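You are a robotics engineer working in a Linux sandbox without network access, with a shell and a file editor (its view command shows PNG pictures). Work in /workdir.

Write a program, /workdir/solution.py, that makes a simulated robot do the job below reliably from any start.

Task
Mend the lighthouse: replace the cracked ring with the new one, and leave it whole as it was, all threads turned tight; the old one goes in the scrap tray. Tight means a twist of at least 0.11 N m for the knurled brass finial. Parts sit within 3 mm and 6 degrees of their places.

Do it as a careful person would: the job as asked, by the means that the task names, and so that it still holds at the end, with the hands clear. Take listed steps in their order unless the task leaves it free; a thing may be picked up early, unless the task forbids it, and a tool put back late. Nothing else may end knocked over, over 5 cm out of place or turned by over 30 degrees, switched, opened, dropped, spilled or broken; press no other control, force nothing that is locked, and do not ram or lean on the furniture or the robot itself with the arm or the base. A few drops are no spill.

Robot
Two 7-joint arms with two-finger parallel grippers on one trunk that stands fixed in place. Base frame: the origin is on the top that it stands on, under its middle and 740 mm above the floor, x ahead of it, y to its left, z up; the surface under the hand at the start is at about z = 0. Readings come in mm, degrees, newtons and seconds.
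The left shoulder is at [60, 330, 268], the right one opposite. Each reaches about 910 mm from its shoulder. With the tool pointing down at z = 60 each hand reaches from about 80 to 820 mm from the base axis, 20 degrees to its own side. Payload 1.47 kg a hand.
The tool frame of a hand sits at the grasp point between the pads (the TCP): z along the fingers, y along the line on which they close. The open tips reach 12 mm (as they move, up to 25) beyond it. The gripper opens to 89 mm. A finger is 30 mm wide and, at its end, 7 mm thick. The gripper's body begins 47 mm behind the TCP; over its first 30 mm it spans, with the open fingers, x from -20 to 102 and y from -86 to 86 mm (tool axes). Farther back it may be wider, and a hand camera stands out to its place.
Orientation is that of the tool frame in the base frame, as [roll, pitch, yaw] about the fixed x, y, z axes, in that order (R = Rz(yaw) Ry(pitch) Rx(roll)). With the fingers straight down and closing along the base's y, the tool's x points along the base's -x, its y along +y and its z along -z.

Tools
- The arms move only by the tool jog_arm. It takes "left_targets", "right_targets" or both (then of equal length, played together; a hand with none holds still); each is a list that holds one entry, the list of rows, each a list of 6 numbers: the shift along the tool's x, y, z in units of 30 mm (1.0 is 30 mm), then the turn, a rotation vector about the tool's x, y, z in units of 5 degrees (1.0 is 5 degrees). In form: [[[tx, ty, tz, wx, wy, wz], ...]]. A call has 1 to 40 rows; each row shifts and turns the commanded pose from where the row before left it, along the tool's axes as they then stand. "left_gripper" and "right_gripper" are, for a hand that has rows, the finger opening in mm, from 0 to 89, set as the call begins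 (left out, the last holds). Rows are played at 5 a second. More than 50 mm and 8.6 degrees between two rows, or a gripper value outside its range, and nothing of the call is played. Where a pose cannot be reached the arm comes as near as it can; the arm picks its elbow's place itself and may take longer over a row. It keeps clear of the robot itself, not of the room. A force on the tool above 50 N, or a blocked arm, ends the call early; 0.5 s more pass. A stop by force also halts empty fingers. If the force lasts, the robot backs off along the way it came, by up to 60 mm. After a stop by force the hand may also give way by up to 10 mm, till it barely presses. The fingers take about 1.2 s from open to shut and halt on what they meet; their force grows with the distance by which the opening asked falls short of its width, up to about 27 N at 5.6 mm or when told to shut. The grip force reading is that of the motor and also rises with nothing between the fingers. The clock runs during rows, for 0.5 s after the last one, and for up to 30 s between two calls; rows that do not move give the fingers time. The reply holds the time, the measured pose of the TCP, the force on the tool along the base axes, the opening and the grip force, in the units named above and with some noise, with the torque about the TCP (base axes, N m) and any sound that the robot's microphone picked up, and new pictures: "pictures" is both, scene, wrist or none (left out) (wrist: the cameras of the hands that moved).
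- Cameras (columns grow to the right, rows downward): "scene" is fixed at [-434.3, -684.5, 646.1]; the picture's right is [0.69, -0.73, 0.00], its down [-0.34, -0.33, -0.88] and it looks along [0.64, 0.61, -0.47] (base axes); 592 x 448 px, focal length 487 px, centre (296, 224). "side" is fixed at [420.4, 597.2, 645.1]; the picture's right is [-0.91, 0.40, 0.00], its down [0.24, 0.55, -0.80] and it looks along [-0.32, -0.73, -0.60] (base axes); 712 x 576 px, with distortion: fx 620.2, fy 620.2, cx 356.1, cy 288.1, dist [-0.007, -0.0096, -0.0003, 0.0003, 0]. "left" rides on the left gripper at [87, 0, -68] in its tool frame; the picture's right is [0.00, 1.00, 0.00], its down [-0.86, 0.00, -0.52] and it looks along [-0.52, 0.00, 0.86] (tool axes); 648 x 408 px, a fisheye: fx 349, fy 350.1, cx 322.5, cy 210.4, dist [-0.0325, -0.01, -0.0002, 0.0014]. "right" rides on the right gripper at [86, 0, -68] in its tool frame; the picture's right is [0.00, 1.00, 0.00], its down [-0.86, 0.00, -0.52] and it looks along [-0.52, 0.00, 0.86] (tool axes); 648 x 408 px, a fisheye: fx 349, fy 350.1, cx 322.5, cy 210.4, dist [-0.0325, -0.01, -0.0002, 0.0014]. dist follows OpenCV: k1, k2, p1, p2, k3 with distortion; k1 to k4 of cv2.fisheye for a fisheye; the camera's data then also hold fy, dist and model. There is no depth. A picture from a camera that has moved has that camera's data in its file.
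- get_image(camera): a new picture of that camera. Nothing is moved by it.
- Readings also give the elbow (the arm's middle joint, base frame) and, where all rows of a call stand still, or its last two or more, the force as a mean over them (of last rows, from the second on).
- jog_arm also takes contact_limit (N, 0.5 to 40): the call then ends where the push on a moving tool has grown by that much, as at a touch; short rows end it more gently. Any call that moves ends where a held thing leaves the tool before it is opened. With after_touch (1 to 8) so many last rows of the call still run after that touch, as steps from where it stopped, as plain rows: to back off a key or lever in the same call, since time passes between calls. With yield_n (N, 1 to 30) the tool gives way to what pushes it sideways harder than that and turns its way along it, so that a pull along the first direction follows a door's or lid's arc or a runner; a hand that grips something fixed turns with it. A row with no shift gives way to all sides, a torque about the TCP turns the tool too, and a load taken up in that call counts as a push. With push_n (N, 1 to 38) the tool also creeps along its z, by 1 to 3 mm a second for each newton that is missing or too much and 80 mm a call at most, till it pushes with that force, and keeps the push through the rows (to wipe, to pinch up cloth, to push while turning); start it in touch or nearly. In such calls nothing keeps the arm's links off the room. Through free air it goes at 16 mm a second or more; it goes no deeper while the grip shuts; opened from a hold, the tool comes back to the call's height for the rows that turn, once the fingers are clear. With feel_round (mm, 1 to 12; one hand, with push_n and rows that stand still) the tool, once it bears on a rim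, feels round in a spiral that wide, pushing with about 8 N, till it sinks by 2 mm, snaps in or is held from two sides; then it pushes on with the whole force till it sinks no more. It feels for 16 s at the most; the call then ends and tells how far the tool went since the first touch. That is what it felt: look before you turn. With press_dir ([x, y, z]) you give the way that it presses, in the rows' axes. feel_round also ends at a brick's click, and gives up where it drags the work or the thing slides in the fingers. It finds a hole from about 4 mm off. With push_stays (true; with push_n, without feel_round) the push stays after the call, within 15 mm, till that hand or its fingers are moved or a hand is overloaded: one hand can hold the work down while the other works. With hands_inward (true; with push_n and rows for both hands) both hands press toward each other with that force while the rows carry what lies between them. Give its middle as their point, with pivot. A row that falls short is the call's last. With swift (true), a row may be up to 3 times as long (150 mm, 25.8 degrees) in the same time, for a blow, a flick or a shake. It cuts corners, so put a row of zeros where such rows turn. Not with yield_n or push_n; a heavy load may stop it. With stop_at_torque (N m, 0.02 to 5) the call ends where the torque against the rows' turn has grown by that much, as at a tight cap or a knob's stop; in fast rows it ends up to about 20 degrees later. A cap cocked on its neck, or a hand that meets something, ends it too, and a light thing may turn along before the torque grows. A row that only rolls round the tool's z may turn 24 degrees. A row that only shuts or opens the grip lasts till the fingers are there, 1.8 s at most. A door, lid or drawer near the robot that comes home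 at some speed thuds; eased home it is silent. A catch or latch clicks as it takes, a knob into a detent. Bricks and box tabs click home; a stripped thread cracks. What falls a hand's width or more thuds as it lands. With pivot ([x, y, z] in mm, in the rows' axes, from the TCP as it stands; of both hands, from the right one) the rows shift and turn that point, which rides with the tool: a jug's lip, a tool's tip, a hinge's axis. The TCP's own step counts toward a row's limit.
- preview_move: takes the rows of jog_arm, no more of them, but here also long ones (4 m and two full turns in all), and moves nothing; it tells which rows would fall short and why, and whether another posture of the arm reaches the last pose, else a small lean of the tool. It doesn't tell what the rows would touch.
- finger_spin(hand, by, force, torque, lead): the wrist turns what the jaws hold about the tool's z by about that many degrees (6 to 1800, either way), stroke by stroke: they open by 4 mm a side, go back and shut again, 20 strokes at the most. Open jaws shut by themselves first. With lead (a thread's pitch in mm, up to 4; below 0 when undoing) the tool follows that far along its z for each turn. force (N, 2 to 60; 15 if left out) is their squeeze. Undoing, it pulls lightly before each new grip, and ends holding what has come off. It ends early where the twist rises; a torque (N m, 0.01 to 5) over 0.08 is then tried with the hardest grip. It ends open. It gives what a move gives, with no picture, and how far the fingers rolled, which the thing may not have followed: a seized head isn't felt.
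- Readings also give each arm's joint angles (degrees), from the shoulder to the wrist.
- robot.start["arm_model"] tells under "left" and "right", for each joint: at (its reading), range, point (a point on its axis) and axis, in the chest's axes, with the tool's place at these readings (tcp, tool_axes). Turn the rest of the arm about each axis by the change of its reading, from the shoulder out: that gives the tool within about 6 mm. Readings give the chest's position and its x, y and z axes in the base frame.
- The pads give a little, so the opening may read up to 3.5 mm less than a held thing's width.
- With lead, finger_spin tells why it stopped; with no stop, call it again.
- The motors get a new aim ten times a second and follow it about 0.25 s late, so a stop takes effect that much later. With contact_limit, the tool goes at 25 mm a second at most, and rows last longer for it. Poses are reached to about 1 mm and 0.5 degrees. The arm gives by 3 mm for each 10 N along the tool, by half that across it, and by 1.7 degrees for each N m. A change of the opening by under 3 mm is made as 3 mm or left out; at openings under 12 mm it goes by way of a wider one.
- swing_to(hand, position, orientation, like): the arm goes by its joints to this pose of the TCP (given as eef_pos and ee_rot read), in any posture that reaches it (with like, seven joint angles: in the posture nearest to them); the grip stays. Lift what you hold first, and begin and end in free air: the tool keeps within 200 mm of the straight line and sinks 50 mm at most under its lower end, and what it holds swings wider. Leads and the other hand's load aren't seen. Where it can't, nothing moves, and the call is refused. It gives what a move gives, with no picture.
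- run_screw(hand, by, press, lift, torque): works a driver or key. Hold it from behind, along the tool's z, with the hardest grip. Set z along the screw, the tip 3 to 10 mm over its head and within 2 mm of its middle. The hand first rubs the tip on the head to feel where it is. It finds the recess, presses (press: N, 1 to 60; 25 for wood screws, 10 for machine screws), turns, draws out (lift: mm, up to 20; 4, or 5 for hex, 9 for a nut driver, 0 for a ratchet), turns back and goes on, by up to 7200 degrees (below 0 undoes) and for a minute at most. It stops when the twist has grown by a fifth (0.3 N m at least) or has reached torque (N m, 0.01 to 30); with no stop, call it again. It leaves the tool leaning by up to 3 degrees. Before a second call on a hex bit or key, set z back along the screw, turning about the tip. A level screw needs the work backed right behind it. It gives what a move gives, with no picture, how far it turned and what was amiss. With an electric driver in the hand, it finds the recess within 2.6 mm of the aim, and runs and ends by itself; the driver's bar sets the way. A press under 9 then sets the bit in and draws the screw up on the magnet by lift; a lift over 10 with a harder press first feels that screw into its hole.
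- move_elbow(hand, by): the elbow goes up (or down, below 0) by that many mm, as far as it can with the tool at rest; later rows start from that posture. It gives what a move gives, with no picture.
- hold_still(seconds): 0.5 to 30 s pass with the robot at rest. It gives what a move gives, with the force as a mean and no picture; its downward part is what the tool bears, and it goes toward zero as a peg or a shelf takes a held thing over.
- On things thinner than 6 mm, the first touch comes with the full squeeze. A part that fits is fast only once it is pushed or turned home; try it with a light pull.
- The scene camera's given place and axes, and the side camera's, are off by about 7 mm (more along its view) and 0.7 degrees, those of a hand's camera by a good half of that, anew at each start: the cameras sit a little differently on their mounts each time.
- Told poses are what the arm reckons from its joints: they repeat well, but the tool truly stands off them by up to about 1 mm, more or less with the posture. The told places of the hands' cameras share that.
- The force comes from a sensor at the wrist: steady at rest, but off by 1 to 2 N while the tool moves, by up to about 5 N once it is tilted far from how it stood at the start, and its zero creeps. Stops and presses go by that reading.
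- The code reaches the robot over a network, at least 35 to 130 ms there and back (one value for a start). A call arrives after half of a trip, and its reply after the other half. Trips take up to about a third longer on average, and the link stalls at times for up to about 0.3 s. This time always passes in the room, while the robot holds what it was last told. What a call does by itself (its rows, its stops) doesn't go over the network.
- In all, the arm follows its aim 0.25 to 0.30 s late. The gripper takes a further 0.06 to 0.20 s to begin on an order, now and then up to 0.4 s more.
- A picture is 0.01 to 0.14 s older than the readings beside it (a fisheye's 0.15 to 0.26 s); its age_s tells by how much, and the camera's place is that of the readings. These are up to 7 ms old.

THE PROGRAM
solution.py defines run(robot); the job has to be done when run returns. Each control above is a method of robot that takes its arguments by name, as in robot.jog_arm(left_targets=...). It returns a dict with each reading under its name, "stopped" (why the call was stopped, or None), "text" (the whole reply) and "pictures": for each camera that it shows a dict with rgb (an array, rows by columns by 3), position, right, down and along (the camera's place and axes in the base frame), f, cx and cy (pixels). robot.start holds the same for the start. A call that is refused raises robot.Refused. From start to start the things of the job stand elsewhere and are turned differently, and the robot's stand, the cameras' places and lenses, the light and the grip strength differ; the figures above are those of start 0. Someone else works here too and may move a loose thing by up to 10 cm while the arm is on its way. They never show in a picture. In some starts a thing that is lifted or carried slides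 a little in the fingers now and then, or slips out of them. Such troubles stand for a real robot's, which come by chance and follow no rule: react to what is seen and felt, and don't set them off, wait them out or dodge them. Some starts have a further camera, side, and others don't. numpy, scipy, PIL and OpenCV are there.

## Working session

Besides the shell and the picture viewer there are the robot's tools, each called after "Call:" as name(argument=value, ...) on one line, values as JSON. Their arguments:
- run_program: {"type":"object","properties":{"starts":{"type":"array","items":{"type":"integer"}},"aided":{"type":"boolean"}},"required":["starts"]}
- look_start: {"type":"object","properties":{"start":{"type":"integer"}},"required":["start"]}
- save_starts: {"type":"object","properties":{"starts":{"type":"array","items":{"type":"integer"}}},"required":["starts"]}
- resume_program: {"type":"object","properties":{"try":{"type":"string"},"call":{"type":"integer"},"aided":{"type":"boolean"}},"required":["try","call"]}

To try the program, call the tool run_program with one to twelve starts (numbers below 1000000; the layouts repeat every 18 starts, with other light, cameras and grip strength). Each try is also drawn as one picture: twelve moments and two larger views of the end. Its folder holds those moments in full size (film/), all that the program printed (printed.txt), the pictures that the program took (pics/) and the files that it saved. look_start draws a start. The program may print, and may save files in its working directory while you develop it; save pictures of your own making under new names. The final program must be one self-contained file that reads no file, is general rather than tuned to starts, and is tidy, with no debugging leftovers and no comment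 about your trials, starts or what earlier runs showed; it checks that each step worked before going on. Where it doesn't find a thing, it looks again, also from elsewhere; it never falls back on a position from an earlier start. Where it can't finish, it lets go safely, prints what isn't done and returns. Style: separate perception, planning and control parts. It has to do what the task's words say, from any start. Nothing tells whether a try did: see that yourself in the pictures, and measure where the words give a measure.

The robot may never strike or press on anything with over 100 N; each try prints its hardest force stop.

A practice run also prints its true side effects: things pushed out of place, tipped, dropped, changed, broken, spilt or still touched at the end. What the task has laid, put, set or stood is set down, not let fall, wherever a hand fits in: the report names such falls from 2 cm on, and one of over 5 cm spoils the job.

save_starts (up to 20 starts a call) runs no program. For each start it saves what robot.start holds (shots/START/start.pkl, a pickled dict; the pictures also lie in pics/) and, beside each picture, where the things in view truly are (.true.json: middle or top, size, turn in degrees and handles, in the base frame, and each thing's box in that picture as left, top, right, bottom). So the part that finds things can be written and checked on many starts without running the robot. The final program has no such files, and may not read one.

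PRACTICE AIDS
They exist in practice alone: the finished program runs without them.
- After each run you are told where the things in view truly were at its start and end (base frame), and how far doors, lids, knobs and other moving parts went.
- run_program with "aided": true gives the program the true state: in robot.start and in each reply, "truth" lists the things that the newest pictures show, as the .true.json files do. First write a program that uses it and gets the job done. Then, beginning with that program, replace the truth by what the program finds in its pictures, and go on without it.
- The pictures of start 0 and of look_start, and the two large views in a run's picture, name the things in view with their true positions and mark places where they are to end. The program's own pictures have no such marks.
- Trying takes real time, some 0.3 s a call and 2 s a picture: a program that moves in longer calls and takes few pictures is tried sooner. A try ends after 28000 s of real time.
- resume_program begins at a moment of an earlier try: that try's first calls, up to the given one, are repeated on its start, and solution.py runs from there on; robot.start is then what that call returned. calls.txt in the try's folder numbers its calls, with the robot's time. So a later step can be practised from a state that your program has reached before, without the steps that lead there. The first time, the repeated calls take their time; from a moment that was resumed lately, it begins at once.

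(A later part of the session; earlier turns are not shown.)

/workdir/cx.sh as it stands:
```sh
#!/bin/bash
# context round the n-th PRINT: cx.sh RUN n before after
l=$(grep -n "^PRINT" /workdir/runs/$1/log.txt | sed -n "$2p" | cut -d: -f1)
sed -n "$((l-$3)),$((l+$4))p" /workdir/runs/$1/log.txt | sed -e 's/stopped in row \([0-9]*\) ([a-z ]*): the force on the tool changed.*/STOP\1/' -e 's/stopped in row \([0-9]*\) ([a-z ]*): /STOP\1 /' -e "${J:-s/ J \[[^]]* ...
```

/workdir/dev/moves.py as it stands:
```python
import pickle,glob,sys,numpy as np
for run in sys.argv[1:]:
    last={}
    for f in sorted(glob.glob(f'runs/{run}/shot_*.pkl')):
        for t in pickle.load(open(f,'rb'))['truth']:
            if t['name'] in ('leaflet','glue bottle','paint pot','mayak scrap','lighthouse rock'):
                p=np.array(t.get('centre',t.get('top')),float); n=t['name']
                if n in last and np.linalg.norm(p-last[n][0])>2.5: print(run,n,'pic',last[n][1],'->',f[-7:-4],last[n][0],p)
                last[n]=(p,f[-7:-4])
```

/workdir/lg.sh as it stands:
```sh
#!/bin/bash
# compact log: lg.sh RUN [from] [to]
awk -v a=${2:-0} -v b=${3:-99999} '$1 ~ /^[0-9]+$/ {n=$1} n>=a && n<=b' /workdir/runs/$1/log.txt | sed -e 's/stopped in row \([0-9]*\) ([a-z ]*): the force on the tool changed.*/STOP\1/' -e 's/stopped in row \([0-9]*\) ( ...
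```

```bash
cd /workdir && W=190 ./cx.sh 035_start161 5 4 70; ls runs/035_start161 | head -30
```

```text
   plan pick<<genexpr> 9 0.2s ['l [527. 115.] roll 10 tilt 0 sw 0.0 c 3.6+0.0'] 60
235 419.1 l go<travel [527.3,115.9,144.9] [-0.2,-14.5] F [0.3,0.2,-0.2] op 50.8 0.0 E [106,-56] 
PIC 35 look<take<<genexpr>
   fit yellow [540.3 110.3   0. ] 0.48 moved 13.8 err [-4.7  2.3  0. ] tilt 0 yaw -40.0
PRINT Trying again: the lantern is not where it was.
   plan best<lookout<find<recover 45 0.1s ['l [597. 115.] roll -20 tilt 0 sw 0.0 c 0.6+0.0'] 0
239 422.9 l go<travel [597.8,114.5,344.8] [-0.1,-41.8] F [0.1,-0.1,-0.3] op 88.8 0.2 E [146,-63] 
PIC 36 look<find<recover
   fit yellow [548.1 106.7   0. ] 0.68 moved 4.3 err [ 3.1 -1.3  0. ] tilt 0 yaw -40.0
   plan best<lookout<find<recover 46 0.1s ['l [548. 107.] roll 80 tilt 0 sw 0.0 c 0.8+0.0'] 0
243 428.2 l go<travel [548.0,107.2,345.4] [0.2,55.1] F [0.2,-0.1,-0.4] op 88.8 0.1 E [99,-56] 
PIC 37 look<find<recover
   fit yellow [547.2 107.8   0. ] 0.74 moved 4.9 err [ 2.2 -0.2  0. ] tilt 0 yaw -40.0
   plan best<righting<pick 0 0.0s None None
   plan pick<<genexpr> 20 0.1s ['l [461. 169.] roll -40 tilt 0 sw 0.0 c 1.5+0.0'] 60
247 434.4 l go<travel [461.0,168.7,129.1] [0.1,-61.7] F [0.2,0.2,-0.2] op 73.9 0.0 E [53,-22] 
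PIC 38 look<take<<genexpr>
   fit dark [461.4 169.9   0. ] 0.54 moved 1.2 err [ 1.4 -1.1  0. ] tilt 0 yaw -68.0
250 440.7 l feel<go_in [461.1,168.5,24.8] [0.2,-61.6] F [0.0,0.3,0.0] op 73.9 0.1 E [110,-63] 
PIC 39 look<take<<genexpr>
   fit dark [461.6 170.2   0. ] 0.29 moved 0.3 err [ 1.6 -0.8  0. ] tilt 0 yaw -68.0
253 443.1 l go<trim [461.9,170.8,23.4] [0.0,-62.1] F [0.2,-0.6,-0.4] op 73.9 0.0 E [112,-62] 
254 444.3 l go<trim [461.1,170.0,24.2] [-0.3,-62.1] F [-0.1,0.0,-0.1] op 73.9 0.1 E [111,-62] 
255 446.5 l set_fingers<shut_on<take [461.1,170.0,24.3] [-0.3,-62.1] F [-0.1,0.0,-0.1] op 57.8 23.6 E [111,-62] 
256 448.3 l go<come_out [461.7,170.2,129.7] [0.0,-62.2] F [-0.1,0.2,-0.4] op 57.8 22.9 E [53,-22] 
   plan best<park<deliver 150 0.1s ['l [301.  89.] roll 20 tilt 0 sw 0.0 c 3.9+0.0'] 0
258 451.4 l go<travel [301.2,88.6,128.8] [-0.3,-25.0] F [0.3,-0.1,-0.6] op 57.8 23.4 E [-27,19] 
PIC 40 look<set_down<deliver
   held dark [-1.1  0.1 25.2] 0.1 score 0.78 change [-1.   0.1  0.9] err [ 0.4 -0.2  0.4] tilt 0 yaw -31.0
261 457.7 l feel<go_in [301.7,88.6,32.5] [0.1,-24.9] F [0.0,0.0,-0.5] op 57.8 23.7 E [39,-39] 
262 460.1 l feel<set_down [302.1,88.3,24.8] [0.2,-24.9] F [0.0,-0.1,0.2] op 57.8 24.0 E [45,-45] STOP9
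263 461.2 l wait<relieve<set_down<deliver [302.2,88.2,24.8] [0.2,-24.9] F [0.3,0.1,0.0] op 57.8 23.7 E [45,-45] 
264 462.6 l set_fingers<let_go<set_down [301.6,89.2,24.7] [0.2,-24.9] F [0.2,-0.1,-0.4] op 73.9 0.1 E [46,-43] 
265 464.2 l go<come_out [302.1,88.9,130.2] [0.2,-25.0] F [0.3,0.3,-0.4] op 73.9 0.1 E [-27,17] 
PIC 41 look<set_down<deliver
   fit dark [300.8  89.1   0. ] 0.70 moved 0.5 err [ 0.8 -0.9  0. ] tilt 0 yaw -31.0
269 469.0 l go<rest [397.8,360.0,399.6] [0.0,5.1] F [-0.2,-0.1,-0.2] op 73.9 0.0 E [-76,43] 
270 469.9 l lift_elbow<rest<make_way_for<can_do [397.8,359.9,399.4] [0.0,5.1] F [-0.3,0.0,-0.1] op 73.9 0.1 E [-76,43] 
   plan best<righting<pick 7 0.4s ['r [485. 126.] roll 133 tilt 25 sw 0.0 c 5.5+0.0'] 2.0
   plan best<sweep<calibrate 23 0.2s ['r [241. -51.] roll -90 tilt 0 sw 180 c 0.7+0.0'] 2.0
   plan best<lookout<calibrate 15 0.2s ['r [241. -51.] roll 0 tilt 0 sw 0.0 c 0.1+0.0'] 2.0
   plan best<lookout<calibrate 15 0.2s ['r [241. -51.] roll 20 tilt 0 sw 0.0 c 1.3+0.0'] 2.0
275 474.4 r go<travel [241.2,-50.4,310.7] [-0.1,57.2] F [0.2,0.0,-0.3] op 88.8 0.0 E [-84,-55] 
276 475.4 r lift_elbow<travel<calibrate [241.3,-50.5,310.6] [-0.1,57.1] F [0.2,-0.1,-0.5] op 88.8 0.1 E [-84,-55] 
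PIC 42 look<calibrate
279 478.4 r go<travel [262.8,46.4,199.0] [0.2,76.8] F [-0.1,0.2,-0.6] op 88.8 0.1 E [1,24] 
PIC 43 look<calibrate
282 483.6 r go<travel [242.2,-51.4,200.6] [0.1,-32.6] F [-0.1,0.0,-0.7] op 88.8 0.1 E [-92,-29] 
PIC 44 look<calibrate
285 490.7 r go<travel [240.1,-50.4,200.5] [0.3,147.1] F [0.0,-0.2,-0.4] op 88.8 0.0 E [-31,-72] 
PIC 45 look<calibrate
288 495.3 r go<travel [240.7,-51.1,200.8] [0.3,57.4] F [-0.1,0.1,-0.3] op 88.8 0.0 E [-61,-51] 
PIC 46 look<calibrate
291 501.5 r go<travel [432.5,125.7,131.2] [25.1,179.3] F [-0.3,-0.2,-0.1] op 72.9 0.0 E [97,120] 
PIC 47 look<take
   fit red [478.3 124.8   0. ] 0.53 moved 7.1 lean 97.6 to 167 err [-8.7  2.8  0. ] tilt 180 yaw 11.0
294 508.1 r feel<go_in [476.9,125.9,34.9] [25.1,179.7] F [-0.3,-0.2,0.0] op 72.9 0.0 E [143,160] 
PIC 48 look<take
   fit red [478.3 124.2   0. ] 0.30 moved 7.3 lean 97.6 to 168 err [-8.7  2.2  0. ] tilt 180 yaw 11.0
297 510.9 r set_fingers<shut_on<take [477.4,126.3,35.0] [25.1,179.7] F [-0.4,-0.6,-0.1] op 53.5 23.9 E [143,160] 
298 512.7 r go<come_out [477.0,125.9,130.7] [25.1,179.7] F [-0.1,-0.8,-0.6] op 53.5 23.9 E [119,127] 
   plan best<park<deliver 82 0.3s ['r [501. 190.] roll -20 tilt -60 sw 0.0 c 10.0+0.0'] 0
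300 520.6 r go<travel [413.6,140.8,82.8] [-60.1,30.2] F [0.5,-0.8,0.5] op 53.5 23.8 E [152,187] 
PIC 49 look<set_down<deliver
   held red [-12.9   0.1  22.9] -56.9 score 0.31 change [5.4 0.1 5.5] err [ 3.7  1.  -6.3] tilt 95 yaw -82.0
303 523.4 r go<trim [429.1,149.2,106.7] [-44.3,29.3] F [0.4,-0.5,0.1] op 53.5 23.9 E [133,166] 
304 528.4 r feel<go_in [488.6,183.4,45.3] [-44.6,29.2] F [0.4,0.0,-0.1] op 53.5 24.1 E [163,203] STOP22
PRINT Trying again: the hand touched something on its way down.
305 530.0 r go<come_out [487.8,183.6,106.7] [-44.6,29.2] F [0.6,-0.6,-0.7] op 53.5 23.2 E [154,188] 
   plan best<park<deliver 93 0.2s ['r [461. 150.] roll -20 tilt -44 sw 0.0 c 6.9+0.0'] 0
307 532.6 r go<travel [389.6,107.8,107.1] [-44.3,30.2] F [0.3,-0.4,-0.2] op 53.5 23.4 E [108,144] 
PIC 50 look<set_down<deliver
   held red [-13.2   0.8  22.2] -58.8 score 0.33 change [-0.2  0.7 -0.7] err [  0.2   1.6 -10.7] tilt 110 yaw -118.0
310 535.1 r go<trim [386.2,107.9,103.6] [-46.2,30.2] F [0.4,-0.3,0.2] op 53.5 23.5 E [110,146] 
311 540.0 r feel<go_in [447.3,142.8,44.6] [-46.4,30.2] F [1.7,-1.1,2.2] op 53.5 23.8 E [152,185] STOP21
calls.txt
film
film.png
log.txt
pics
printed.txt
shot_000.pkl
shot_001.pkl
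shot_002.pkl
shot_003.pkl
shot_004.pkl
shot_005.pkl
shot_006.pkl
shot_007.pkl
shot_008.pkl
shot_009.pkl
shot_010.pkl
shot_011.pkl
shot_012.pkl
shot_013.pkl
shot_014.pkl
shot_015.pkl
shot_016.pkl
shot_017.pkl
shot_018.pkl
shot_019.pkl
shot_020.pkl
shot_021.pkl
shot_022.pkl
shot_023.pkl
```

```bash
cd /workdir && W=190 ./lg.sh 035_start161 311 376 | head -90
```

```text
311 540.0 r feel<go_in [447.3,142.8,44.6] [-46.4,30.2] F [1.7,-1.1,2.2] T 0.06 op 53.5 23.8 E [152,185] STOP21
PRINT Trying again: the hand touched something on its way down.
312 541.4 r go<come_out [445.1,142.7,101.7] [-46.2,30.2] F [0.7,-0.7,-0.1] T 0.1 op 53.5 23.5 E [124,166] 
   plan best<park<deliver 92 0.2s ['r [461. 110.] roll -40 tilt -46 sw 0.0 c 7.6+0.0'] 0
314 543.9 r go<travel [376.9,99.8,103.3] [-46.1,8.2] F [0.1,-0.4,-0.3] T 0.05 op 53.5 23.7 E [102,194] 
PIC 51 look<set_down<deliver
   held red [-11.8   0.7  19.7] -59.1 score 0.30 change [ 1.4 -0.1 -2.4] err [  2.6   0.6 -12.1] tilt 108 yaw -137.0
317 550.0 r feel<go_in [445.8,110.2,44.5] [-46.4,7.3] F [0.4,-0.7,1.1] T 0.04 op 53.5 23.3 E [132,216] STOP22
PRINT Trying again: the hand touched something on its way down.
318 551.4 r go<come_out [446.1,110.8,103.6] [-46.3,7.7] F [0.4,-0.7,0.0] T 0.09 op 53.5 23.4 E [126,195] 
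   plan best<park<deliver 92 0.2s ['r [341. 190.] roll 20 tilt -46 sw 0.0 c 8.4+0.0'] 0
320 555.1 r go<travel [327.3,104.9,103.5] [-45.9,81.7] F [0.9,-0.2,-0.2] T 0.08 op 53.5 23.9 E [170,16] 
PIC 52 look<set_down<deliver
   held red [-14.5   1.2  24.1] -58.9 score 0.33 change [-1.3  0.4  1.9] err [-1.7  1.7 -7.4] tilt 108 yaw -64.0
323 557.6 r go<trim [327.7,103.8,105.1] [-46.6,81.5] F [1.0,-0.6,-0.3] T 0.1 op 53.5 23.3 E [172,13] 
324 561.9 r feel<go_in [337.7,167.7,52.1] [-46.3,81.5] F [1.2,-0.6,-0.3] T 0.13 op 53.5 23.5 E [202,88] STOP19 the arm was blocked (hand on something
PRINT Trying again: the hand touched something on its way down.
325 563.3 r go<come_out [338.1,167.3,105.8] [-46.3,81.6] F [1.1,-0.8,0.1] T 0.11 op 53.5 23.6 E [176,61] 
   plan best<park<deliver 90 0.3s ['r [341. 190.] roll -20 tilt -46 sw 0.0 c 8.8+0.0'] 0
327 566.3 r go<travel [275.3,133.1,105.8] [-46.2,41.6] F [0.7,-0.5,0.4] T 0.09 op 53.5 23.6 E [55,149] 
PIC 53 look<set_down<deliver
   held red [-15.3   0.7  25.1] -58.8 score 0.30 change [-0.8 -0.4  1. ] err [-0.8  1.  -7.1] tilt 108 yaw -104.0
330 572.6 r feel<go_in [331.5,184.7,44.4] [-46.5,41.6] F [0.7,-0.8,1.1] T 0.1 op 53.5 23.9 E [97,203] STOP23
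PRINT Trying again: the hand touched something on its way down.
331 574.2 r go<come_out [331.1,183.9,105.8] [-46.5,41.6] F [0.6,-0.8,-0.2] T 0.11 op 53.5 24.3 E [70,175] 
   plan best<park<deliver 90 0.3s ['r [441.  50.] roll -60 tilt -46 sw 0.0 c 9.0+0.0'] 0
333 577.6 r go<travel [357.7,74.2,105.5] [-46.3,-15.1] F [-0.2,-0.5,-0.6] T 0.06 op 53.5 23.5 E [84,226] 
PIC 54 look<set_down<deliver
   held red [-14.2   1.3  24. ] -58.5 score 0.34 change [ 0.3  0.1 -0.1] err [-0.1  0.7 -8.8] tilt 108 yaw -160.0
336 583.8 r feel<go_in [428.0,54.5,44.1] [-46.4,-15.1] F [0.2,-0.1,0.9] T -0.01 op 53.5 23.9 E [116,236] STOP22
PRINT Trying again: the hand touched something on its way down.
PRINT Giving up: a step failed too often.
337 585.4 r go<come_out [428.2,54.5,105.5] [-46.3,-15.1] F [-0.3,-0.1,-0.2] T 0.02 op 53.5 23.8 E [113,215] 
   plan best<park<deliver 90 0.6s ['r [341. 230.] roll 0 tilt -46 sw 0.0 c 9.5+0.0'] 0
339 589.7 r go<travel [300.8,153.7,105.6] [-46.1,63.5] F [1.2,-0.8,-0.3] T 0.14 op 53.5 23.5 E [94,112] 
PIC 55 look<set_down<deliver
   held red [-14.3   1.2  23.9] -58.4 score 0.32 change [-0.  -0.1 -0. ] err [-0.4  2.4 -7.6] tilt 108 yaw -82.0
342 594.3 r feel<go_in [320.6,196.3,67.7] [-46.2,63.6] F [0.9,-0.9,-0.3] T 0.13 op 53.5 23.3 E [124,155] STOP15 the arm was blocked; the commanded pos
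PRINT Trying again: the hand touched something on its way down.
343 595.7 r go<come_out [319.9,195.9,106.6] [-46.3,63.6] F [0.8,-0.6,-0.3] T 0.1 op 53.5 23.6 E [103,135] 
   plan best<park<deliver 90 0.3s ['r [201.  90.] roll -20 tilt -46 sw 0.0 c 8.2+0.0'] 0
345 599.4 r go<travel [147.0,23.7,106.5] [-45.5,51.5] F [0.8,-0.7,-0.3] T 0.11 op 53.5 23.5 E [-7,76] 
PIC 56 look<set_down<deliver
   held red [-15.8   0.4  26.1] -58.3 score 0.31 change [-1.5 -0.8  2.2] err [-1.7  0.6 -6. ] tilt 108 yaw -95.0
348 601.8 r go<trim [146.5,23.0,108.1] [-46.0,51.6] F [0.6,-0.8,-0.1] T 0.1 op 53.5 23.3 E [-8,77] 
349 607.0 r feel<go_in [194.1,81.1,43.8] [-46.1,51.1] F [-0.6,-1.8,3.2] T 0.11 op 53.5 23.7 E [57,179] 
350 608.2 r feel<set_down [194.4,81.2,43.8] [-45.8,51.0] F [0.3,-1.2,0.5] T 0.14 op 53.5 23.7 E [57,178] STOP3
351 609.2 r wait<relieve<set_down<deliver [194.3,81.2,43.8] [-45.8,51.0] F [0.6,-0.8,0.4] T 0.11 op 53.5 24.2 E [57,178] 
352 610.6 r set_fingers<let_go<set_down [194.3,81.3,43.8] [-45.8,51.0] F [0.7,-0.9,0.4] T 0.11 op 68.6 0.1 E [57,178] 
353 612.2 r go<come_out [147.2,23.0,109.0] [-45.8,50.9] F [1.0,-0.9,0.6] T 0.14 op 68.6 0.0 E [-8,75] 
   plan best<lookout<find<recover 115 0.5s ['r [269.  87.] roll 80 tilt 0 sw 0.0 c 0.5+0.0'] 0
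355 617.0 r go<travel [269.0,88.1,345.3] [0.4,143.4] F [0.1,0.3,-0.5] T -0.01 op 88.8 0.0 E [17,39] 
PIC 57 look<find<recover
   fit red [198.3  90.6   0. ] 0.93 moved 2.7 lean 97.6 to 50 err [  1.3   0.6 -10. ] tilt 98 yaw -61.0
   plan best<lookout<find<recover 87 0.4s ['r [198.  91.] roll -60 tilt 0 sw 0.0 c 1.1+0.0'] 0
359 624.1 r go<travel [256.8,103.5,345.2] [0.2,11.9] F [0.2,-0.3,-0.5] T -0.01 op 88.8 0.1 E [21,47] 
PIC 58 look<find<recover
   fit red [197.9  89.7   0. ] 0.87 moved 6.0 lean 97.6 to 51 err [  0.9  -0.3 -10. ] tilt 98 yaw -61.0
   fit red [219.4 241.8   0. ] 0.88 moved 14.6 err [-0.6  0.8 -4. ] tilt 0 yaw -155.0
   fit red [219.7 237.9   0. ] 0.72 moved 10.8 lean 97.6 to 186 err [-0.3 -3.1 -4. ] tilt 0 yaw -155.0
   fit red [223.  239.1   0. ] 0.82 moved 11.1 lean 180 to 0 err [ 3.  -1.9 -4. ] tilt 0 yaw -155.0
   plan best<lookout<inspect<recover 60 0.1s ['r [198.  90.] roll -80 tilt 0 sw 0.0 c 0.9+0.0'] 0
   plan best<lookout<close_views<inspect 30 0.1s ['r [198.  90.] roll -80 tilt 0 sw 0.0 c 0.9+0.0'] 0
364 628.8 r go<travel [232.5,84.6,119.5] [-0.2,-8.1] F [0.1,-0.2,-0.7] T -0.01 op 88.8 0.1 E [37,68] 
PIC 59 look<close_views<inspect<recover
   plan best<lookout<close_views<inspect 24 0.1s ['r [198.  90.] roll -40 tilt 0 sw 0.0 c 1.1+0.0'] 0
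368 632.6 r go<travel [227.5,108.5,120.2] [0.0,31.6] F [0.0,-0.3,-0.2] T -0.01 op 88.8 0.0 E [50,82] 
PIC 60 look<close_views<inspect<recover
   plan best<lookout<close_views<inspect 20 0.2s ['r [198.  90.] roll 0 tilt 0 sw 0.0 c 1.6+0.0'] 0
372 636.4 r go<travel [209.0,123.4,119.9] [0.0,71.9] F [-0.4,0.2,-0.4] T -0.02 op 88.8 0.1 E [55,87] 
PIC 61 look<close_views<inspect<recover
   fit red [186.   79.9   0. ] 0.29 moved 15.4 err [-11.  -10.1 -10. ] tilt 98 yaw -61.0
   fit red [197.5  90.3   0. ] 0.88 moved 0.7 lean 97.6 to 50 err [  0.5   0.3 -10. ] tilt 98 yaw -61.0
   fit red [190.5  82.    0. ] 0.40 moved 10.7 lean 180 to -0 err [ -6.5  -8.  -10. ] tilt 98 yaw -61.0
376 644.0 r go<rest [399.9,-359.5,399.8] [0.1,-4.8] F [0.3,0.0,-0.6] T -0.01 op 88.8 0.0 E [-74,-21] 
PRINT Not done: the new ring is not on the lighthouse; the gallery is not on the lighthouse; the lantern is not on the lighthouse; the roof is not on the lighthouse; the finial is not on the
PRINT calls 376 pics 62 real 701
```

View /workdir/runs/035_start161/film.png

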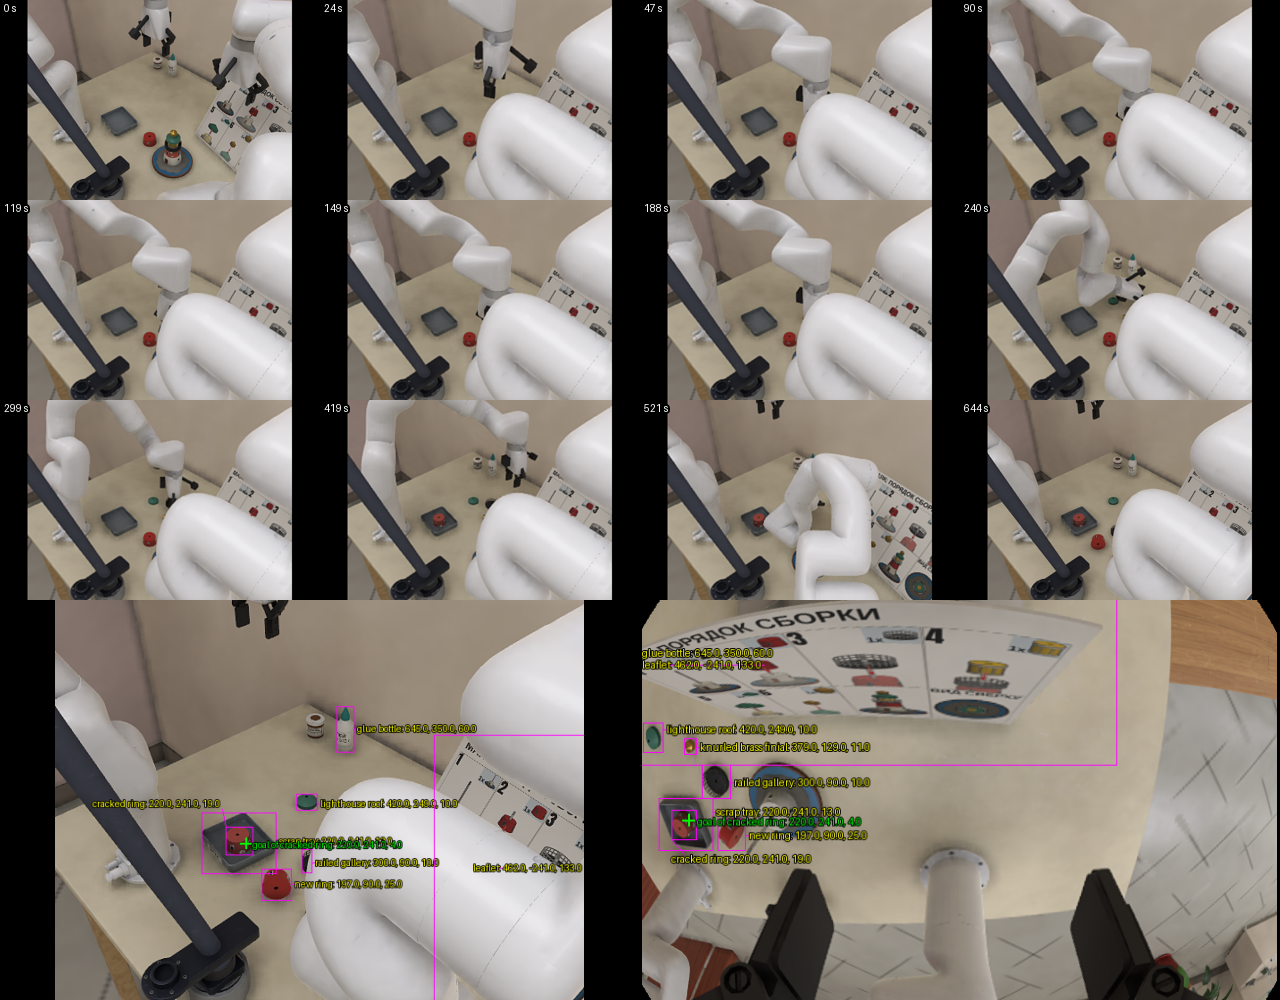

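```bash
cd /workdir && cat src/b_models.py
```

```text
# ======================================================================================
# Models of the things
# ======================================================================================

@dataclass(frozen=True)
class Shape:
    """A round thing as the camera sees it; profiles are (radius, height) pairs."""
    colour: str
    profile: tuple            # outline of the coloured body
    marks: tuple = ()         # circles that show on its top
    framed: bool = False      # pale trim lies round the colour, so its edges are told by hue
    flats: tuple = (0, 0)     # half lengths of the straight sides of an oblong thing
    bare: float = 0.0         # radius within which the colour is missing

    @property
    def radius(self):
        return max(r for r, _ in self.profile) + min(self.flats)

    @property
    def height(self):
        return max(z for _, z in self.profile)

    def body(self):
        points = np.vstack([circle(r, z, 90) for r, z in self.profile])
        return points + np.sign(points) * at(self.flats, 0)

    def resting(self, place, lean, yaw):
        """Origin and axes of the thing when it rests at this place, leaning toward yaw."""
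        frame = Rotation.from_euler('yz', [lean, yaw], degrees=True).as_matrix()
        if not lean:
            return place, frame
        return place - at(self.height / 2 * frame[:, 2], (self.body() @ frame[2]).min()), frame


@dataclass(frozen=True)
class Kind:
    """A part of the lighthouse and the way in which it is held."""
    shape: Shape
    seat: float               # height of its underside in the finished lighthouse
    width: float              # finger opening when it is held
    grip: tuple               # middle of its underside in the tool frame: x, z
    tilt: float = 0.0         # lean of the hand while the part is upright
    period: float = 360.0     # turn after which it looks the same
    spare: float = 16.0       # how much wider than it the fingers open to take it
    shallow: tuple = ()       # tilts of the hand for grips that get it out of a tight spot
    rests: tuple = (0, 90)    # leans at which it may come to lie after a fall
    squeeze: float = 0.0      # opening asked to carry it; shutting on a pointed top would shoot it out


SEA = Shape('blue', ((69.9, 9.8),), bare=56)
TRAY = Shape('grey', ((8, 25),), framed=True, flats=(57, 47))
RING = Kind(Shape('red', ((27.5, 0), (23.5, 30)), ((23.5, 30), (3.5, 30))),
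            seat=52, width=52.5, grip=(-7.5, 29.9), tilt=-30, period=90, spare=20,
            shallow=(0, -20, 20), rests=(0, 97.6, 180))
GALLERY = Kind(Shape('dark', ((26, 0), (28.8, 2.3), (28.6, 20)), ((3.5, 7.4),)),
               seat=82, width=57.5, grip=(0, 24.4))
LANTERN = Kind(Shape('yellow', ((17.3, 4.8), (16.8, 28)), ((16.8, 28), (3.5, 28)), framed=True),
               seat=89, width=34.9, grip=(0, 39.4))
ROOF = Kind(Shape('green', ((23.9, 0), (23.9, 9), (6, 20)), ((23.9, 9), (3.5, 20))),
            seat=117, width=47.7, grip=(0, 24.7), rests=(0, 90, 148, 180), squeeze=44.5)
FINIAL = Kind(Shape('yellow', ((11.2, 4.1), (11.2, 14.1), (0.3, 22)), ((11.2, 14.1),)),
              seat=137, width=22.9, grip=(0, 27.5), rests=(0, 90, 144), squeeze=20.2)

ROCK_STEPS = ((75, 12), (57, 26))           # radius and height of its rim and of its island
ROD_TOP = 146.0
THREAD_PITCH, THREAD_START = 1.0, 143.0     # the finial's underside lies there before it is screwed on
TIGHT = 0.11                  # N m
TRAY_FLOOR = 4.0
WINDOW_HEIGHTS = np.arange(12.0, 18.5)
TILTS = (-60.0, 25.0)         # between these the hand's body stays off the table


def hand_frame(az, tilt):
    """Tool axes with the fingers down and the camera toward az; tilt leans the wrist that way."""
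    return Rotation.from_euler('yxz', [-tilt, 180, az], degrees=True).as_matrix()


@dataclass(frozen=True)
class Stance:
    """A pose of the tool. az is not wrapped: less the arm's bearing, it is the wrist's roll."""
    point: np.ndarray
    az: float
    tilt: float = 0.0

    @property
    def frame(self):
        return hand_frame(self.az, self.tilt)

    @property
    def wrist(self):
        return self.point - 200 * self.frame[:, 2]

    def shifted(self, by):
        return replace(self, point=self.point + by)

    def at_height(self, z):
        return replace(self, point=at(self.point, z))


@dataclass(frozen=True)
class Hold:
    """How a part lies in the fingers."""
    kind: Kind
    offset: np.ndarray        # middle of its underside, in the tool frame
    tilt: float               # of the hand, at which the part is upright
    lean: float = 0.0         # of a fallen part where it is taken or set down, toward the camera's side

    @staticmethod
    def usual(kind):
        return Hold(kind, np.array([kind.grip[0], 0, kind.grip[1]]), kind.tilt)

    @staticmethod
    def shallow(kind, tilt):
        """With the finger tips high enough to pass over the rim of the rock."""
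        tips = ROCK_STEPS[0][1] + 2 + 15 * abs(np.sin(np.radians(tilt)))
        return Hold(kind, tip_reach(kind.width) * UP - tips * hand_frame(0, tilt)[2], tilt)

    @staticmethod
    def sideways(kind, lean, tilt):
        """Of a fallen part, by its widest belt; None where the pads do not get down to that."""
        origin, frame = kind.shape.resting(np.zeros(3), lean, 0)
        belt = origin + frame[:, 2] * np.mean([z for r, z in kind.shape.profile if r > 0.8 * kind.shape.radius])
        hand, aside = hand_frame(0, tilt), -4 * np.sign(lean)
        depth = min((belt[2] - 2 - 15 * abs(hand[2, 0]) - aside * hand[2, 0]) / -hand[2, 2], 10)
        offset = (origin - belt) @ hand + [aside, 0, tip_reach(kind.width) - depth]
        return Hold(kind, offset, tilt - lean, lean) if depth >= 4 else None

    def righted(self):
        """The hold for setting a fallen part down on its next rest toward upright, and the lean that is left over."""
        due = np.sign(self.lean) * (self.kind.rests[1] if abs(self.lean) > self.kind.rests[1] else 0)
        lean = np.clip(self.tilt + due, *TILTS) - self.tilt
        return replace(self, lean=lean), abs(lean - due)

    def clears_rod(self):
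        """Whether the rod's tip misses the palm while the part is on its seat."""
        x, _, z = self.offset + (ROD_TOP - self.kind.seat) * hand_frame(0, self.tilt)[2]
        return z > -46 or x > 32

    def pose(self, origin, frame):
        """Origin and axes of the part, given those of the tool."""
        return origin + frame @ self.offset, frame @ hand_frame(0, self.tilt).T

    def stance(self, place, az):
        """The stance in which the part rests at this place."""
        origin = self.kind.shape.resting(place, self.lean, az)[0] if self.lean else place
        return Stance(origin - hand_frame(az, self.tilt + self.lean) @ self.offset, az, self.tilt + self.lean)

    def taken(self, place, origin, frame):
        """The hold that comes about when a tool at this pose shuts on a part at this place."""
        return self.righted()[0] if self.lean else replace(self, offset=(place - origin) @ frame * [1, 0, 1])


def tip_reach(opening):
    """How far the finger tips stand out beyond the TCP."""
    return 12.7 + 55 * (np.sqrt(1 - ((opening / 2 - 8.9) / 55) ** 2) - 0.7643)


def finger_pieces(opening):
    """Corners of the fingers and their links in the tool frame, as convex pieces."""
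    tip = tip_reach(opening)
    pad = ((15, 0, tip), (15, 8, tip), (15, 0, tip - 42), (15, 11, tip - 42))
    shank = ((9, 8, tip - 8), (11, 20, tip - 38), (11, 0, -47), (11, 22, -47))
    link = ((13, 0, tip - 42), (13, 24, tip - 42), (13, 0, -47), (13, 44, -47))
    return [np.array([[sx * x, side * (opening / 2 + out), z] for x, out, z in piece for sx in (-1, 1)])
            for piece in (pad, shank, link) for side in (-1, 1)]


def box_points(xs, ys, zs, spacing=22.0):
    lines = [np.linspace(low, high, int(np.ceil((high - low) / spacing)) + 1) for low, high in (xs, ys, zs)]
    return np.stack(np.meshgrid(*lines), -1).reshape(-1, 3)


def hand_points(opening):
    """Points that span the fingers, the gripper, its camera and the wrist, in the tool frame."""
    return np.vstack(finger_pieces(opening)
                     + [box_points((-20, 20), (-86, 86), (-47, -47)), box_points((40, 104), (-32, 32), (-77, -50))]
                     + [circle(42 if z > -90 else 50, z, 12) for z in range(-76, -260, -25)])


@dataclass(frozen=True)
class Block:
    """Something that the hand keeps clear of: an upright cylinder or a rounded box."""
    place: np.ndarray         # middle of its underside
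    radius: float
    height: float
    flats: tuple = (0, 0)
    yaw: float = 0.0

    def level_distance(self, points):
        q = (points - self.place) @ turned(self.yaw) if self.yaw else points - self.place
        return np.linalg.norm(np.maximum(abs(q[..., :2]) - self.flats, 0), axis=-1) - self.radius

    def distance(self, points):
        level = self.level_distance(points)
        upright = abs(points[..., 2] - self.place[2] - self.height / 2) - self.height / 2
        return np.hypot(np.maximum(level, 0), np.maximum(upright, 0)) + np.minimum(np.maximum(level, upright), 0)


SHOULDERS = {'left': at((60, 330), 0), 'right': at((60, -330), 0)}
ROBOT_BLOCKS = [Block(at((0, 0), 0), 45, 80), Block(at((-18, 0), 80), 4, 20, (92, 24))] \
    + [Block(at((-9 - 18 * k, 0), 100 + 75 * k), 20, 75) for k in range(4)] \
    + [Block(shoulder, 62, 330) for shoulder in SHOULDERS.values()]
```

```bash
cd /workdir && W=170 ./cx.sh 035_start161 4 2 42
```

```text
209 386.4 l set_fingers [394.3,100.6,120.5] [-29.9,-122.9] F [0.2,-0.8,-0.3] op 85.1 0.1 E [59,-29] 
210 389.0 l wait [394.3,100.6,120.5] [-29.9,-122.9] F [-0.1,-0.8,-0.3] op 85.1 0.1 E [59,-29] 
PRINT Trying again: the new ring has left the fingers.
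211 390.0 l set_fingers<back_off [394.3,100.6,120.5] [-29.9,-122.9] F [0.1,-0.7,-0.4] op 88.8 0.1 E [59,-29] 
212 391.4 l go<come_out [394.5,101.2,200.3] [-30.0,-123.1] F [0.2,-0.7,-0.3] op 88.8 0.1 E [25,4] 
   plan best<lookout<find<recover 95 0.2s ['l [460.  94.] roll 0 tilt 0 sw 0.0 c 0.1+0.0'] 0
214 395.6 l go<travel [459.8,93.0,344.9] [0.0,-30.6] F [0.0,-0.3,-0.3] op 88.8 0.1 E [33,-19] 
PIC 30 look<find<recover
   fit red [486.7 126.8   0. ] 0.71 moved 7.2 err [ -1.3  -1.2 -10. ] tilt 150 yaw -2.0
   fit red [489.3 128.1   0. ] 0.64 moved 10.2 lean 97.6 to 99 err [  1.3   0.1 -10. ] tilt 150 yaw -2.0
   fit red [490.9 123.1   0. ] 0.89 moved 10.9 lean 180 to 0 err [  2.9  -4.9 -10. ] tilt 150 yaw -2.0
   fit red [218.6 239.7   0. ] 0.88 moved 20.9 err [-1.4 -1.3 -4. ] tilt 0 yaw -155.0
   fit red [227.3 235.3   0. ] 0.83 moved 11.4 lean 97.6 to 158 err [ 7.3 -5.7 -4. ] tilt 0 yaw -155.0
   fit red [222.  236.5   0. ] 0.84 moved 16.4 lean 180 to 0 err [ 2.  -4.5 -4. ] tilt 0 yaw -155.0
   fit red [218.6 239.7   0. ] 0.88 moved 27.9 err [-1.4 -1.3 -4. ] tilt 0 yaw -155.0
   plan best<lookout<find<recover 59 0.2s ['l [491. 123.] roll 60 tilt 0 sw 0.0 c 0.4+0.0'] 0
218 400.7 l go<travel [490.9,122.4,344.7] [0.2,34.3] F [0.2,0.1,-0.7] op 88.8 0.0 E [48,-23] 
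PIC 31 look<find<recover
   fit red [486.5 119.4   0. ] 0.72 moved 7.3 err [ -1.5  -8.6 -10. ] tilt 150 yaw -2.0
   fit red [487.8 122.6   0. ] 0.60 moved 10.2 lean 97.6 to 242 err [ -0.2  -5.4 -10. ] tilt 150 yaw -2.0
   fit red [489.3 123.5   0. ] 0.76 moved 11.9 lean 180 to 0 err [  1.3  -4.5 -10. ] tilt 150 yaw -2.0
   fit red [218.1 238.8   0. ] 0.87 moved 22.9 err [-1.9 -2.2 -4. ] tilt 0 yaw -155.0
   fit red [227.3 237.7   0. ] 0.82 moved 13.9 lean 97.6 to 175 err [ 7.3 -3.3 -4. ] tilt 0 yaw -155.0
   fit red [222.6 238.4   0. ] 0.83 moved 18.5 lean 180 to -0 err [ 2.6 -2.6 -4. ] tilt 0 yaw -155.0
   fit red [218.1 238.8   0. ] 0.87 moved 27.0 err [-1.9 -2.2 -4. ] tilt 0 yaw -155.0
   plan best<lookout<inspect<recover 60 0.1s ['l [486. 119.] roll 0 tilt 0 sw 0.0 c 0.6+0.0'] 0
   plan best<lookout<close_views<inspect 30 0.1s ['l [486. 119.] roll 0 tilt 0 sw 0.0 c 0.6+0.0'] 0
223 406.2 l go<travel [518.1,104.4,119.5] [0.1,-26.4] F [-0.2,0.1,-0.3] op 88.8 0.0 E [114,-58] 
PIC 32 look<close_views<inspect<recover
   plan best<lookout<close_views<inspect 24 0.2s ['l [486. 119.] roll 40 tilt 0 sw 0.0 c 0.7+0.0'] 0
227 410.0 l go<travel [520.5,127.4,120.3] [-0.2,13.8] F [-0.3,-0.2,0.0] op 88.8 0.0 E [105,-58] 
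PIC 33 look<close_views<inspect<recover
   plan best<lookout<close_views<inspect 20 0.1s ['l [486. 119.] roll 80 tilt 0 sw 0.0 c 1.0+0.0'] 0
231 413.8 l go<travel [507.0,147.2,119.7] [-0.3,53.7] F [0.0,-0.2,-0.5] op 88.8 0.0 E [93,-53] 
PIC 34 look<close_views<inspect<recover
   fit red [480.2 122.2   0. ] 0.37 moved 6.9 err [ -7.8  -5.8 -10. ] tilt 150 yaw -2.0
   fit red [485.4 125.7   0. ] 0.54 moved 6.4 lean 97.6 to 180 err [ -2.6  -2.3 -10. ] tilt 150 yaw -2.0
   fit red [482.4 125.8   0. ] 0.44 moved 7.6 lean 180 to 0 err [ -5.6  -2.2 -10. ] tilt 150 yaw -2.0
   plan best<righting<pick 0 0.0s None None
   plan pick<<genexpr> 9 0.2s ['l [527. 115.] roll 10 tilt 0 sw 0.0 c 3.6+0.0'] 60
235 419.1 l go<travel [527.3,115.9,144.9] [-0.2,-14.5] F [0.3,0.2,-0.2] op 50.8 0.0 E [106,-56] 
PIC 35 look<take<<genexpr>
   fit yellow [540.3 110.3   0. ] 0.48 moved 13.8 err [-4.7  2.3  0. ] tilt 0 yaw -40.0
PRINT Trying again: the lantern is not where it was.
   plan best<lookout<find<recover 45 0.1s ['l [597. 115.] roll -20 tilt 0 sw 0.0 c 0.6+0.0'] 0
```

```bash
cd /workdir && cat runs/035_start148/printed.txt; grep -n "STOP\|stopped in" runs/035_start148/log.txt | grep -v "force on the tool changed" | cut -c1-260; python3 dev/moves.py 035_start148
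```

```text
DROP ('finial', 'table') -45.0
Trying again: the finial has left the fingers.
Trying again: the hand touched something on its way down.
Trying again: the gallery is not where it was.
DROP ('lantern', 'rod') -58.300049787625404
Trying again: the lantern has left the fingers.
Trying again: the right arm was stopped on its way.
Trying again: the right arm was stopped on its way.
Trying again: the right arm was stopped on its way.
Trying again: the right arm was stopped on its way.
The finial bore a twist of 0.15 N m.
The lighthouse is mended.
calls 713 pics 108 real 1457
573:544 867.6 r go<travel [443.7, 72.0, 114.9] [177.2, -57.8, 160.1] F [0.7, 0.6, -0.2] T 0.12 op 22.8 18.3 J [20, 53, 12, 68, 34, 96, -134] E [245, 103] stopped in row 22 (right hand): the arm was blocked (forearm on someth
578:548 874.6 r go<travel [426.5, 85.7, 161.1] [176.4, -58.0, 143.2] F [0.5, 0.9, -0.3] T 0.14 op 22.8 18.9 J [18, 35, 12, 92, 47, 81, -130] E [195, 79] stopped in row 8 (right hand): the arm was blocked (forearm on somethi
583:552 880.7 r go<travel [421.8, 70.6, 131.2] [176.4, -51.1, 155.0] F [0.8, 0.4, -0.7] T 0.11 op 22.8 18.4 J [20, 39, 13, 87, 35, 83, -134] E [207, 89] stopped in row 6 (right hand): the arm was blocked (forearm on somethi
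588:556 887.2 r go<travel [475.9, 77.7, 139.8] [175.4, -50.7, 150.2] F [1.6, 0.7, 0.2] T 0.18 op 22.8 18.6 J [18, 45, 14, 76, 35, 84, -129] E [227, 87] stopped in row 5 (right hand): the arm was blocked (forearm on somethi
741:692 1149.3 r roll<stroke<tighten [240.5, -50.6, 162.9] [-179.9, 0.1, -6.0] F [0.3, -0.2, -0.1] T 0.01 op 22.8 28.0 J [24, -25, 31, 149, 16, 53, 49] E [-89, -11] stopped in row 11 (right hand): the torque grew by the amount asked; t
743:694 1159.5 r roll<stroke<wring [240.3, -50.4, 163.3] [179.9, -0.3, 126.5] F [0.0, 0.2, -0.2] T -0.06 op 22.8 28.0 J [47, -22, 9, 150, 4, 52, -73] E [-48, -41] stopped in row 17 (right hand): the torque grew by the amount asked; t
745:696 1164.7 r roll<stroke<wring [240.4, -50.6, 163.1] [179.9, -0.3, 142.0] F [-0.1, -0.5, 0.2] T -0.06 op 22.8 28.0 J [50, -22, 6, 150, 3, 52, -87] E [-44, -44] stopped in row 7 (right hand): the torque grew by the amount asked; th
747:698 1169.2 r roll<stroke<wring [240.4, -50.6, 164.4] [179.9, -0.3, 143.8] F [0.6, 0.0, -0.1] T -0.09 op 22.8 27.8 J [50, -22, 6, 149, 3, 52, -89] E [-45, -44] stopped in row 5 (right hand): the torque grew by the amount asked; th
749:700 1173.3 r roll<stroke<wring [240.4, -50.5, 163.1] [179.9, -0.2, 145.3] F [-0.1, -0.4, -0.1] T -0.06 op 22.8 28.1 J [50, -22, 6, 150, 3, 52, -90] E [-44, -45] stopped in row 5 (right hand): the torque grew by the amount asked; th
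035_start148 leaflet pic 087 -> 088 [ 508. -346.  133.] [ 484. -332.  133.]
```

```bash
cd /workdir && sed -n '573p' runs/035_start148/log.txt | cut -c150-600; J='s/xxx//' W=200 ./cx.sh 035_start148 7 22 30
```

```text
 stopped in row 22 (right hand): the arm was blocked (forearm on someth
526 836.8 l go<travel [435.6,-26.4,119.8] [0.0,-62.3] F [0.4,0.0,0.3] op 88.7 0.0 J [53,16,-10,114,4,48,-21] E [87,-102] 
PIC 85 look<close_views<inspect<recover
   fit yellow [418.8   5.7   0. ] 0.88 moved 1.2 err [-1.2 -0.3  2. ] tilt 143 yaw -153.0
   fit yellow [421.5   4.6   0. ] 0.86 moved 1.8 lean 90 to 343 err [ 1.5 -1.4  2. ] tilt 143 yaw -153.0
   fit yellow [419.7   6.3   0. ] 0.94 moved 1.4 lean 144 to 81 err [-0.3  0.3  2. ] tilt 143 yaw -153.0
530 842.8 l go<rest [400.2,358.9,400.3] [0.5,4.9] F [0.4,-0.2,0.3] op 88.7 0.1 J [29,-27,-24,111,-10,94,11] E [-68,64] 
531 843.9 l lift_elbow<rest<make_way_for<can_do [400.2,359.3,400.4] [0.4,4.9] F [0.1,-0.2,0.4] op 88.7 0.1 J [16,-25,-15,111,-6,93,7] E [-71,35] 
   plan best<righting<pick 12 0.2s ['r [420.   6.] roll 38 tilt -5 sw 0.0 c 0.2+0.0'] 0.5
533 848.7 r go<travel [417.9,-2.1,133.1] [-4.9,80.8] F [0.0,-0.3,-0.2] op 38.8 0.1 J [32,7,9,125,2,43,-41] E [72,55] 
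PIC 86 look<take
   fit yellow [419.6   5.9   0. ] 0.96 moved 0.5 lean 144 to 81 err [-0.4 -0.1  2. ] tilt 143 yaw -153.0
536 855.3 r feel<go_in [419.6,7.3,27.9] [-4.9,80.8] F [-0.1,-0.2,0.0] op 38.8 0.0 J [33,21,8,127,0,27,-39] E [126,93] 
PIC 87 look<take
   fit yellow [419.5   5.6   0. ] 0.77 moved 0.3 lean 144 to 82 err [-0.5 -0.4  2. ] tilt 143 yaw -153.0
539 857.6 r go<trim [419.1,6.5,28.9] [-4.9,80.8] F [-0.4,-0.1,-0.2] op 38.8 0.1 J [33,21,8,127,0,27,-39] E [126,91] 
540 858.8 r go<trim [419.6,7.1,28.7] [-5.0,80.8] F [0.0,-0.2,0.0] op 38.8 0.0 J [35,21,7,127,1,27,-40] E [124,94] 
541 860.4 r set_fingers<shut_on<take [419.6,7.1,28.7] [-5.0,80.8] F [-0.1,-0.1,-0.1] op 22.8 18.4 J [35,21,7,127,1,27,-40] E [124,94] 
542 862.2 r go<come_out [420.3,6.6,133.4] [-4.9,80.8] F [0.2,0.3,-0.3] op 22.8 18.2 J [33,8,8,124,2,43,-40] E [76,60] 
   plan best<park<deliver 84 0.1s ['r [340. 109.] roll 100 tilt -59 sw 0.0 c 4.3+0.0'] 0
544 867.6 r go<travel [443.7,72.0,114.9] [-57.8,160.1] F [0.7,0.6,-0.2] op 22.8 18.3 J [20,53,12,68,34,96,-134] E [245,103] STOP22 the arm was blocked (forearm on someth
545 869.1 r wait<go<travel<set_down [443.8,72.0,115.4] [-57.8,160.2] F [0.7,0.6,0.1] op 22.8 18.5 J [20,53,12,68,34,96,-134] E [245,104] 
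546 871.9 r go<travel [431.1,44.4,200.1] [-38.3,127.9] F [0.3,0.3,-0.3] op 22.8 18.7 J [21,15,9,107,38,67,-115] E [118,55] 
PRINT Trying again: the right arm was stopped on its way.
   plan best<park<deliver 84 0.2s ['r [340. 149.] roll 80 tilt -59 sw 0.0 c 4.3+0.3'] 0
548 874.6 r go<travel [426.5,85.7,161.1] [-58.0,143.2] F [0.5,0.9,-0.3] op 22.8 18.9 J [18,35,12,92,47,81,-130] E [195,79] STOP8 the arm was blocked (forearm on somethi
549 876.2 r wait<go<travel<set_down [427.2,85.2,161.0] [-57.9,143.1] F [0.5,0.5,-0.4] op 22.8 18.3 J [18,35,12,92,47,81,-130] E [196,78] 
550 878.4 r go<travel [431.2,44.1,200.3] [-38.6,128.2] F [0.5,0.2,-0.3] op 22.8 19.3 J [22,15,8,107,39,67,-116] E [116,57] 
PRINT Trying again: the right arm was stopped on its way.
   plan best<park<deliver 84 0.2s ['r [300. 109.] roll 100 tilt -59 sw 0.0 c 4.9+0.0'] 0
552 880.7 r go<travel [421.8,70.6,131.2] [-51.1,155.0] F [0.8,0.4,-0.7] op 22.8 18.4 J [20,39,13,87,35,83,-134] E [207,89] STOP6 the arm was blocked (forearm on somethi
553 882.3 r wait<go<travel<set_down [420.6,71.0,131.0] [-51.1,155.1] F [0.5,0.7,-0.7] op 22.8 19.1 J [20,39,13,87,35,83,-134] E [206,89] 
554 884.5 r go<travel [431.2,43.6,199.2] [-38.6,127.7] F [0.6,0.4,-0.6] op 22.8 18.4 J [21,15,10,107,38,67,-115] E [117,56] 
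PRINT Trying again: the right arm was stopped on its way.
   plan best<park<deliver 84 0.8s ['r [380. 129.] roll 100 tilt -59 sw 0.0 c 5.2+1.1'] 0
556 887.2 r go<travel [475.9,77.7,139.8] [-50.7,150.2] F [1.6,0.7,0.2] op 22.8 18.6 J [18,45,14,76,35,84,-129] E [227,87] STOP5 the arm was blocked (forearm on somethi
557 888.7 r wait<go<travel<set_down [474.6,77.8,138.9] [-50.8,150.0] F [0.6,0.0,-0.6] op 22.8 18.3 J [18,45,14,77,35,84,-129] E [227,87] 
558 890.8 r go<travel [430.3,42.9,199.6] [-38.7,127.6] F [0.2,0.3,-0.2] op 22.8 18.6 J [19,15,11,107,38,67,-115] E [118,54] 
PRINT Trying again: the right arm was stopped on its way.
   plan best<park<deliver 84 1.2s ['r [420.  89.] roll 20 tilt -59 sw 0.0 c 5.5+3.3'] 0
560 896.8 r go<travel [383.3,-9.5,77.6] [-58.8,69.8] F [-0.4,0.2,0.4] op 22.8 18.2 J [18,7,16,150,133,39,-162] E [77,41] 
PIC 88 look<set_down<deliver
   held yellow [-8.9 -0.   9.8] -151.4 score 0.79 change [-0.2 -0.  -0.3] err [  2.9  -0.6 -14.6] tilt 88 yaw 158.0
563 899.2 r go<trim [382.6,-12.1,73.5] [-61.6,69.8] F [-0.5,0.2,0.2] op 22.8 18.1 J [17,8,15,151,134,44,-165] E [86,41] 
564 904.4 r feel<go_in [414.6,75.1,30.7] [-61.3,68.8] F [-0.4,0.0,0.5] op 22.8 18.2 J [24,27,16,133,143,39,-172] E [156,88] 
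565 906.6 r feel<set_down [414.5,75.1,25.2] [-61.4,69.7] F [-0.5,0.0,1.5] op 22.8 18.5 J [29,27,11,133,144,41,-172] E [152,98] STOP8
566 907.6 r wait<relieve<set_down<deliver [414.5,75.1,25.2] [-61.4,69.7] F [-0.3,-0.1,1.2] op 22.8 18.3 J [29,27,11,133,144,41,-172] E [152,98] 
567 909.0 r set_fingers<let_go<set_down [414.5,75.1,25.2] [-61.4,69.7] F [-0.3,-0.3,1.0] op 38.8 0.0 J [29,27,11,133,144,41,-172] E [152,98] 
568 910.6 r go<come_out [381.2,-11.9,73.6] [-61.4,69.7] F [-0.7,0.0,0.9] op 38.8 0.1 J [23,8,9,151,134,45,-164] E [82,44] 
570 916.0 r go<rest [396.7,-360.3,400.4] [0.2,-5.2] F [0.3,-0.3,-0.2] op 38.8 0.1 J [-29,-26,17,112,7,93,-8] E [-67,55] 
571 916.9 r lift_elbow<rest<make_way_for<can_do [396.7,-360.1,400.2] [0.2,-5.2] F [0.2,-0.5,-0.1] op 38.8 0.0 J [-29,-26,17,112,7,93,-8] E [-67,55] 
   plan best<lookout<find<recover 93 0.3s ['l [486.  79.] roll 0 tilt 0 sw 0.0 c 0.1+0.0'] 0.5
573 919.9 l go<travel [485.9,79.0,345.1] [0.3,-30.5] F [0.5,-0.2,0.3] op 88.7 0.0 J [31,3,0,93,0,83,0] E [60,-36] 
PIC 89 look<find<recover
```

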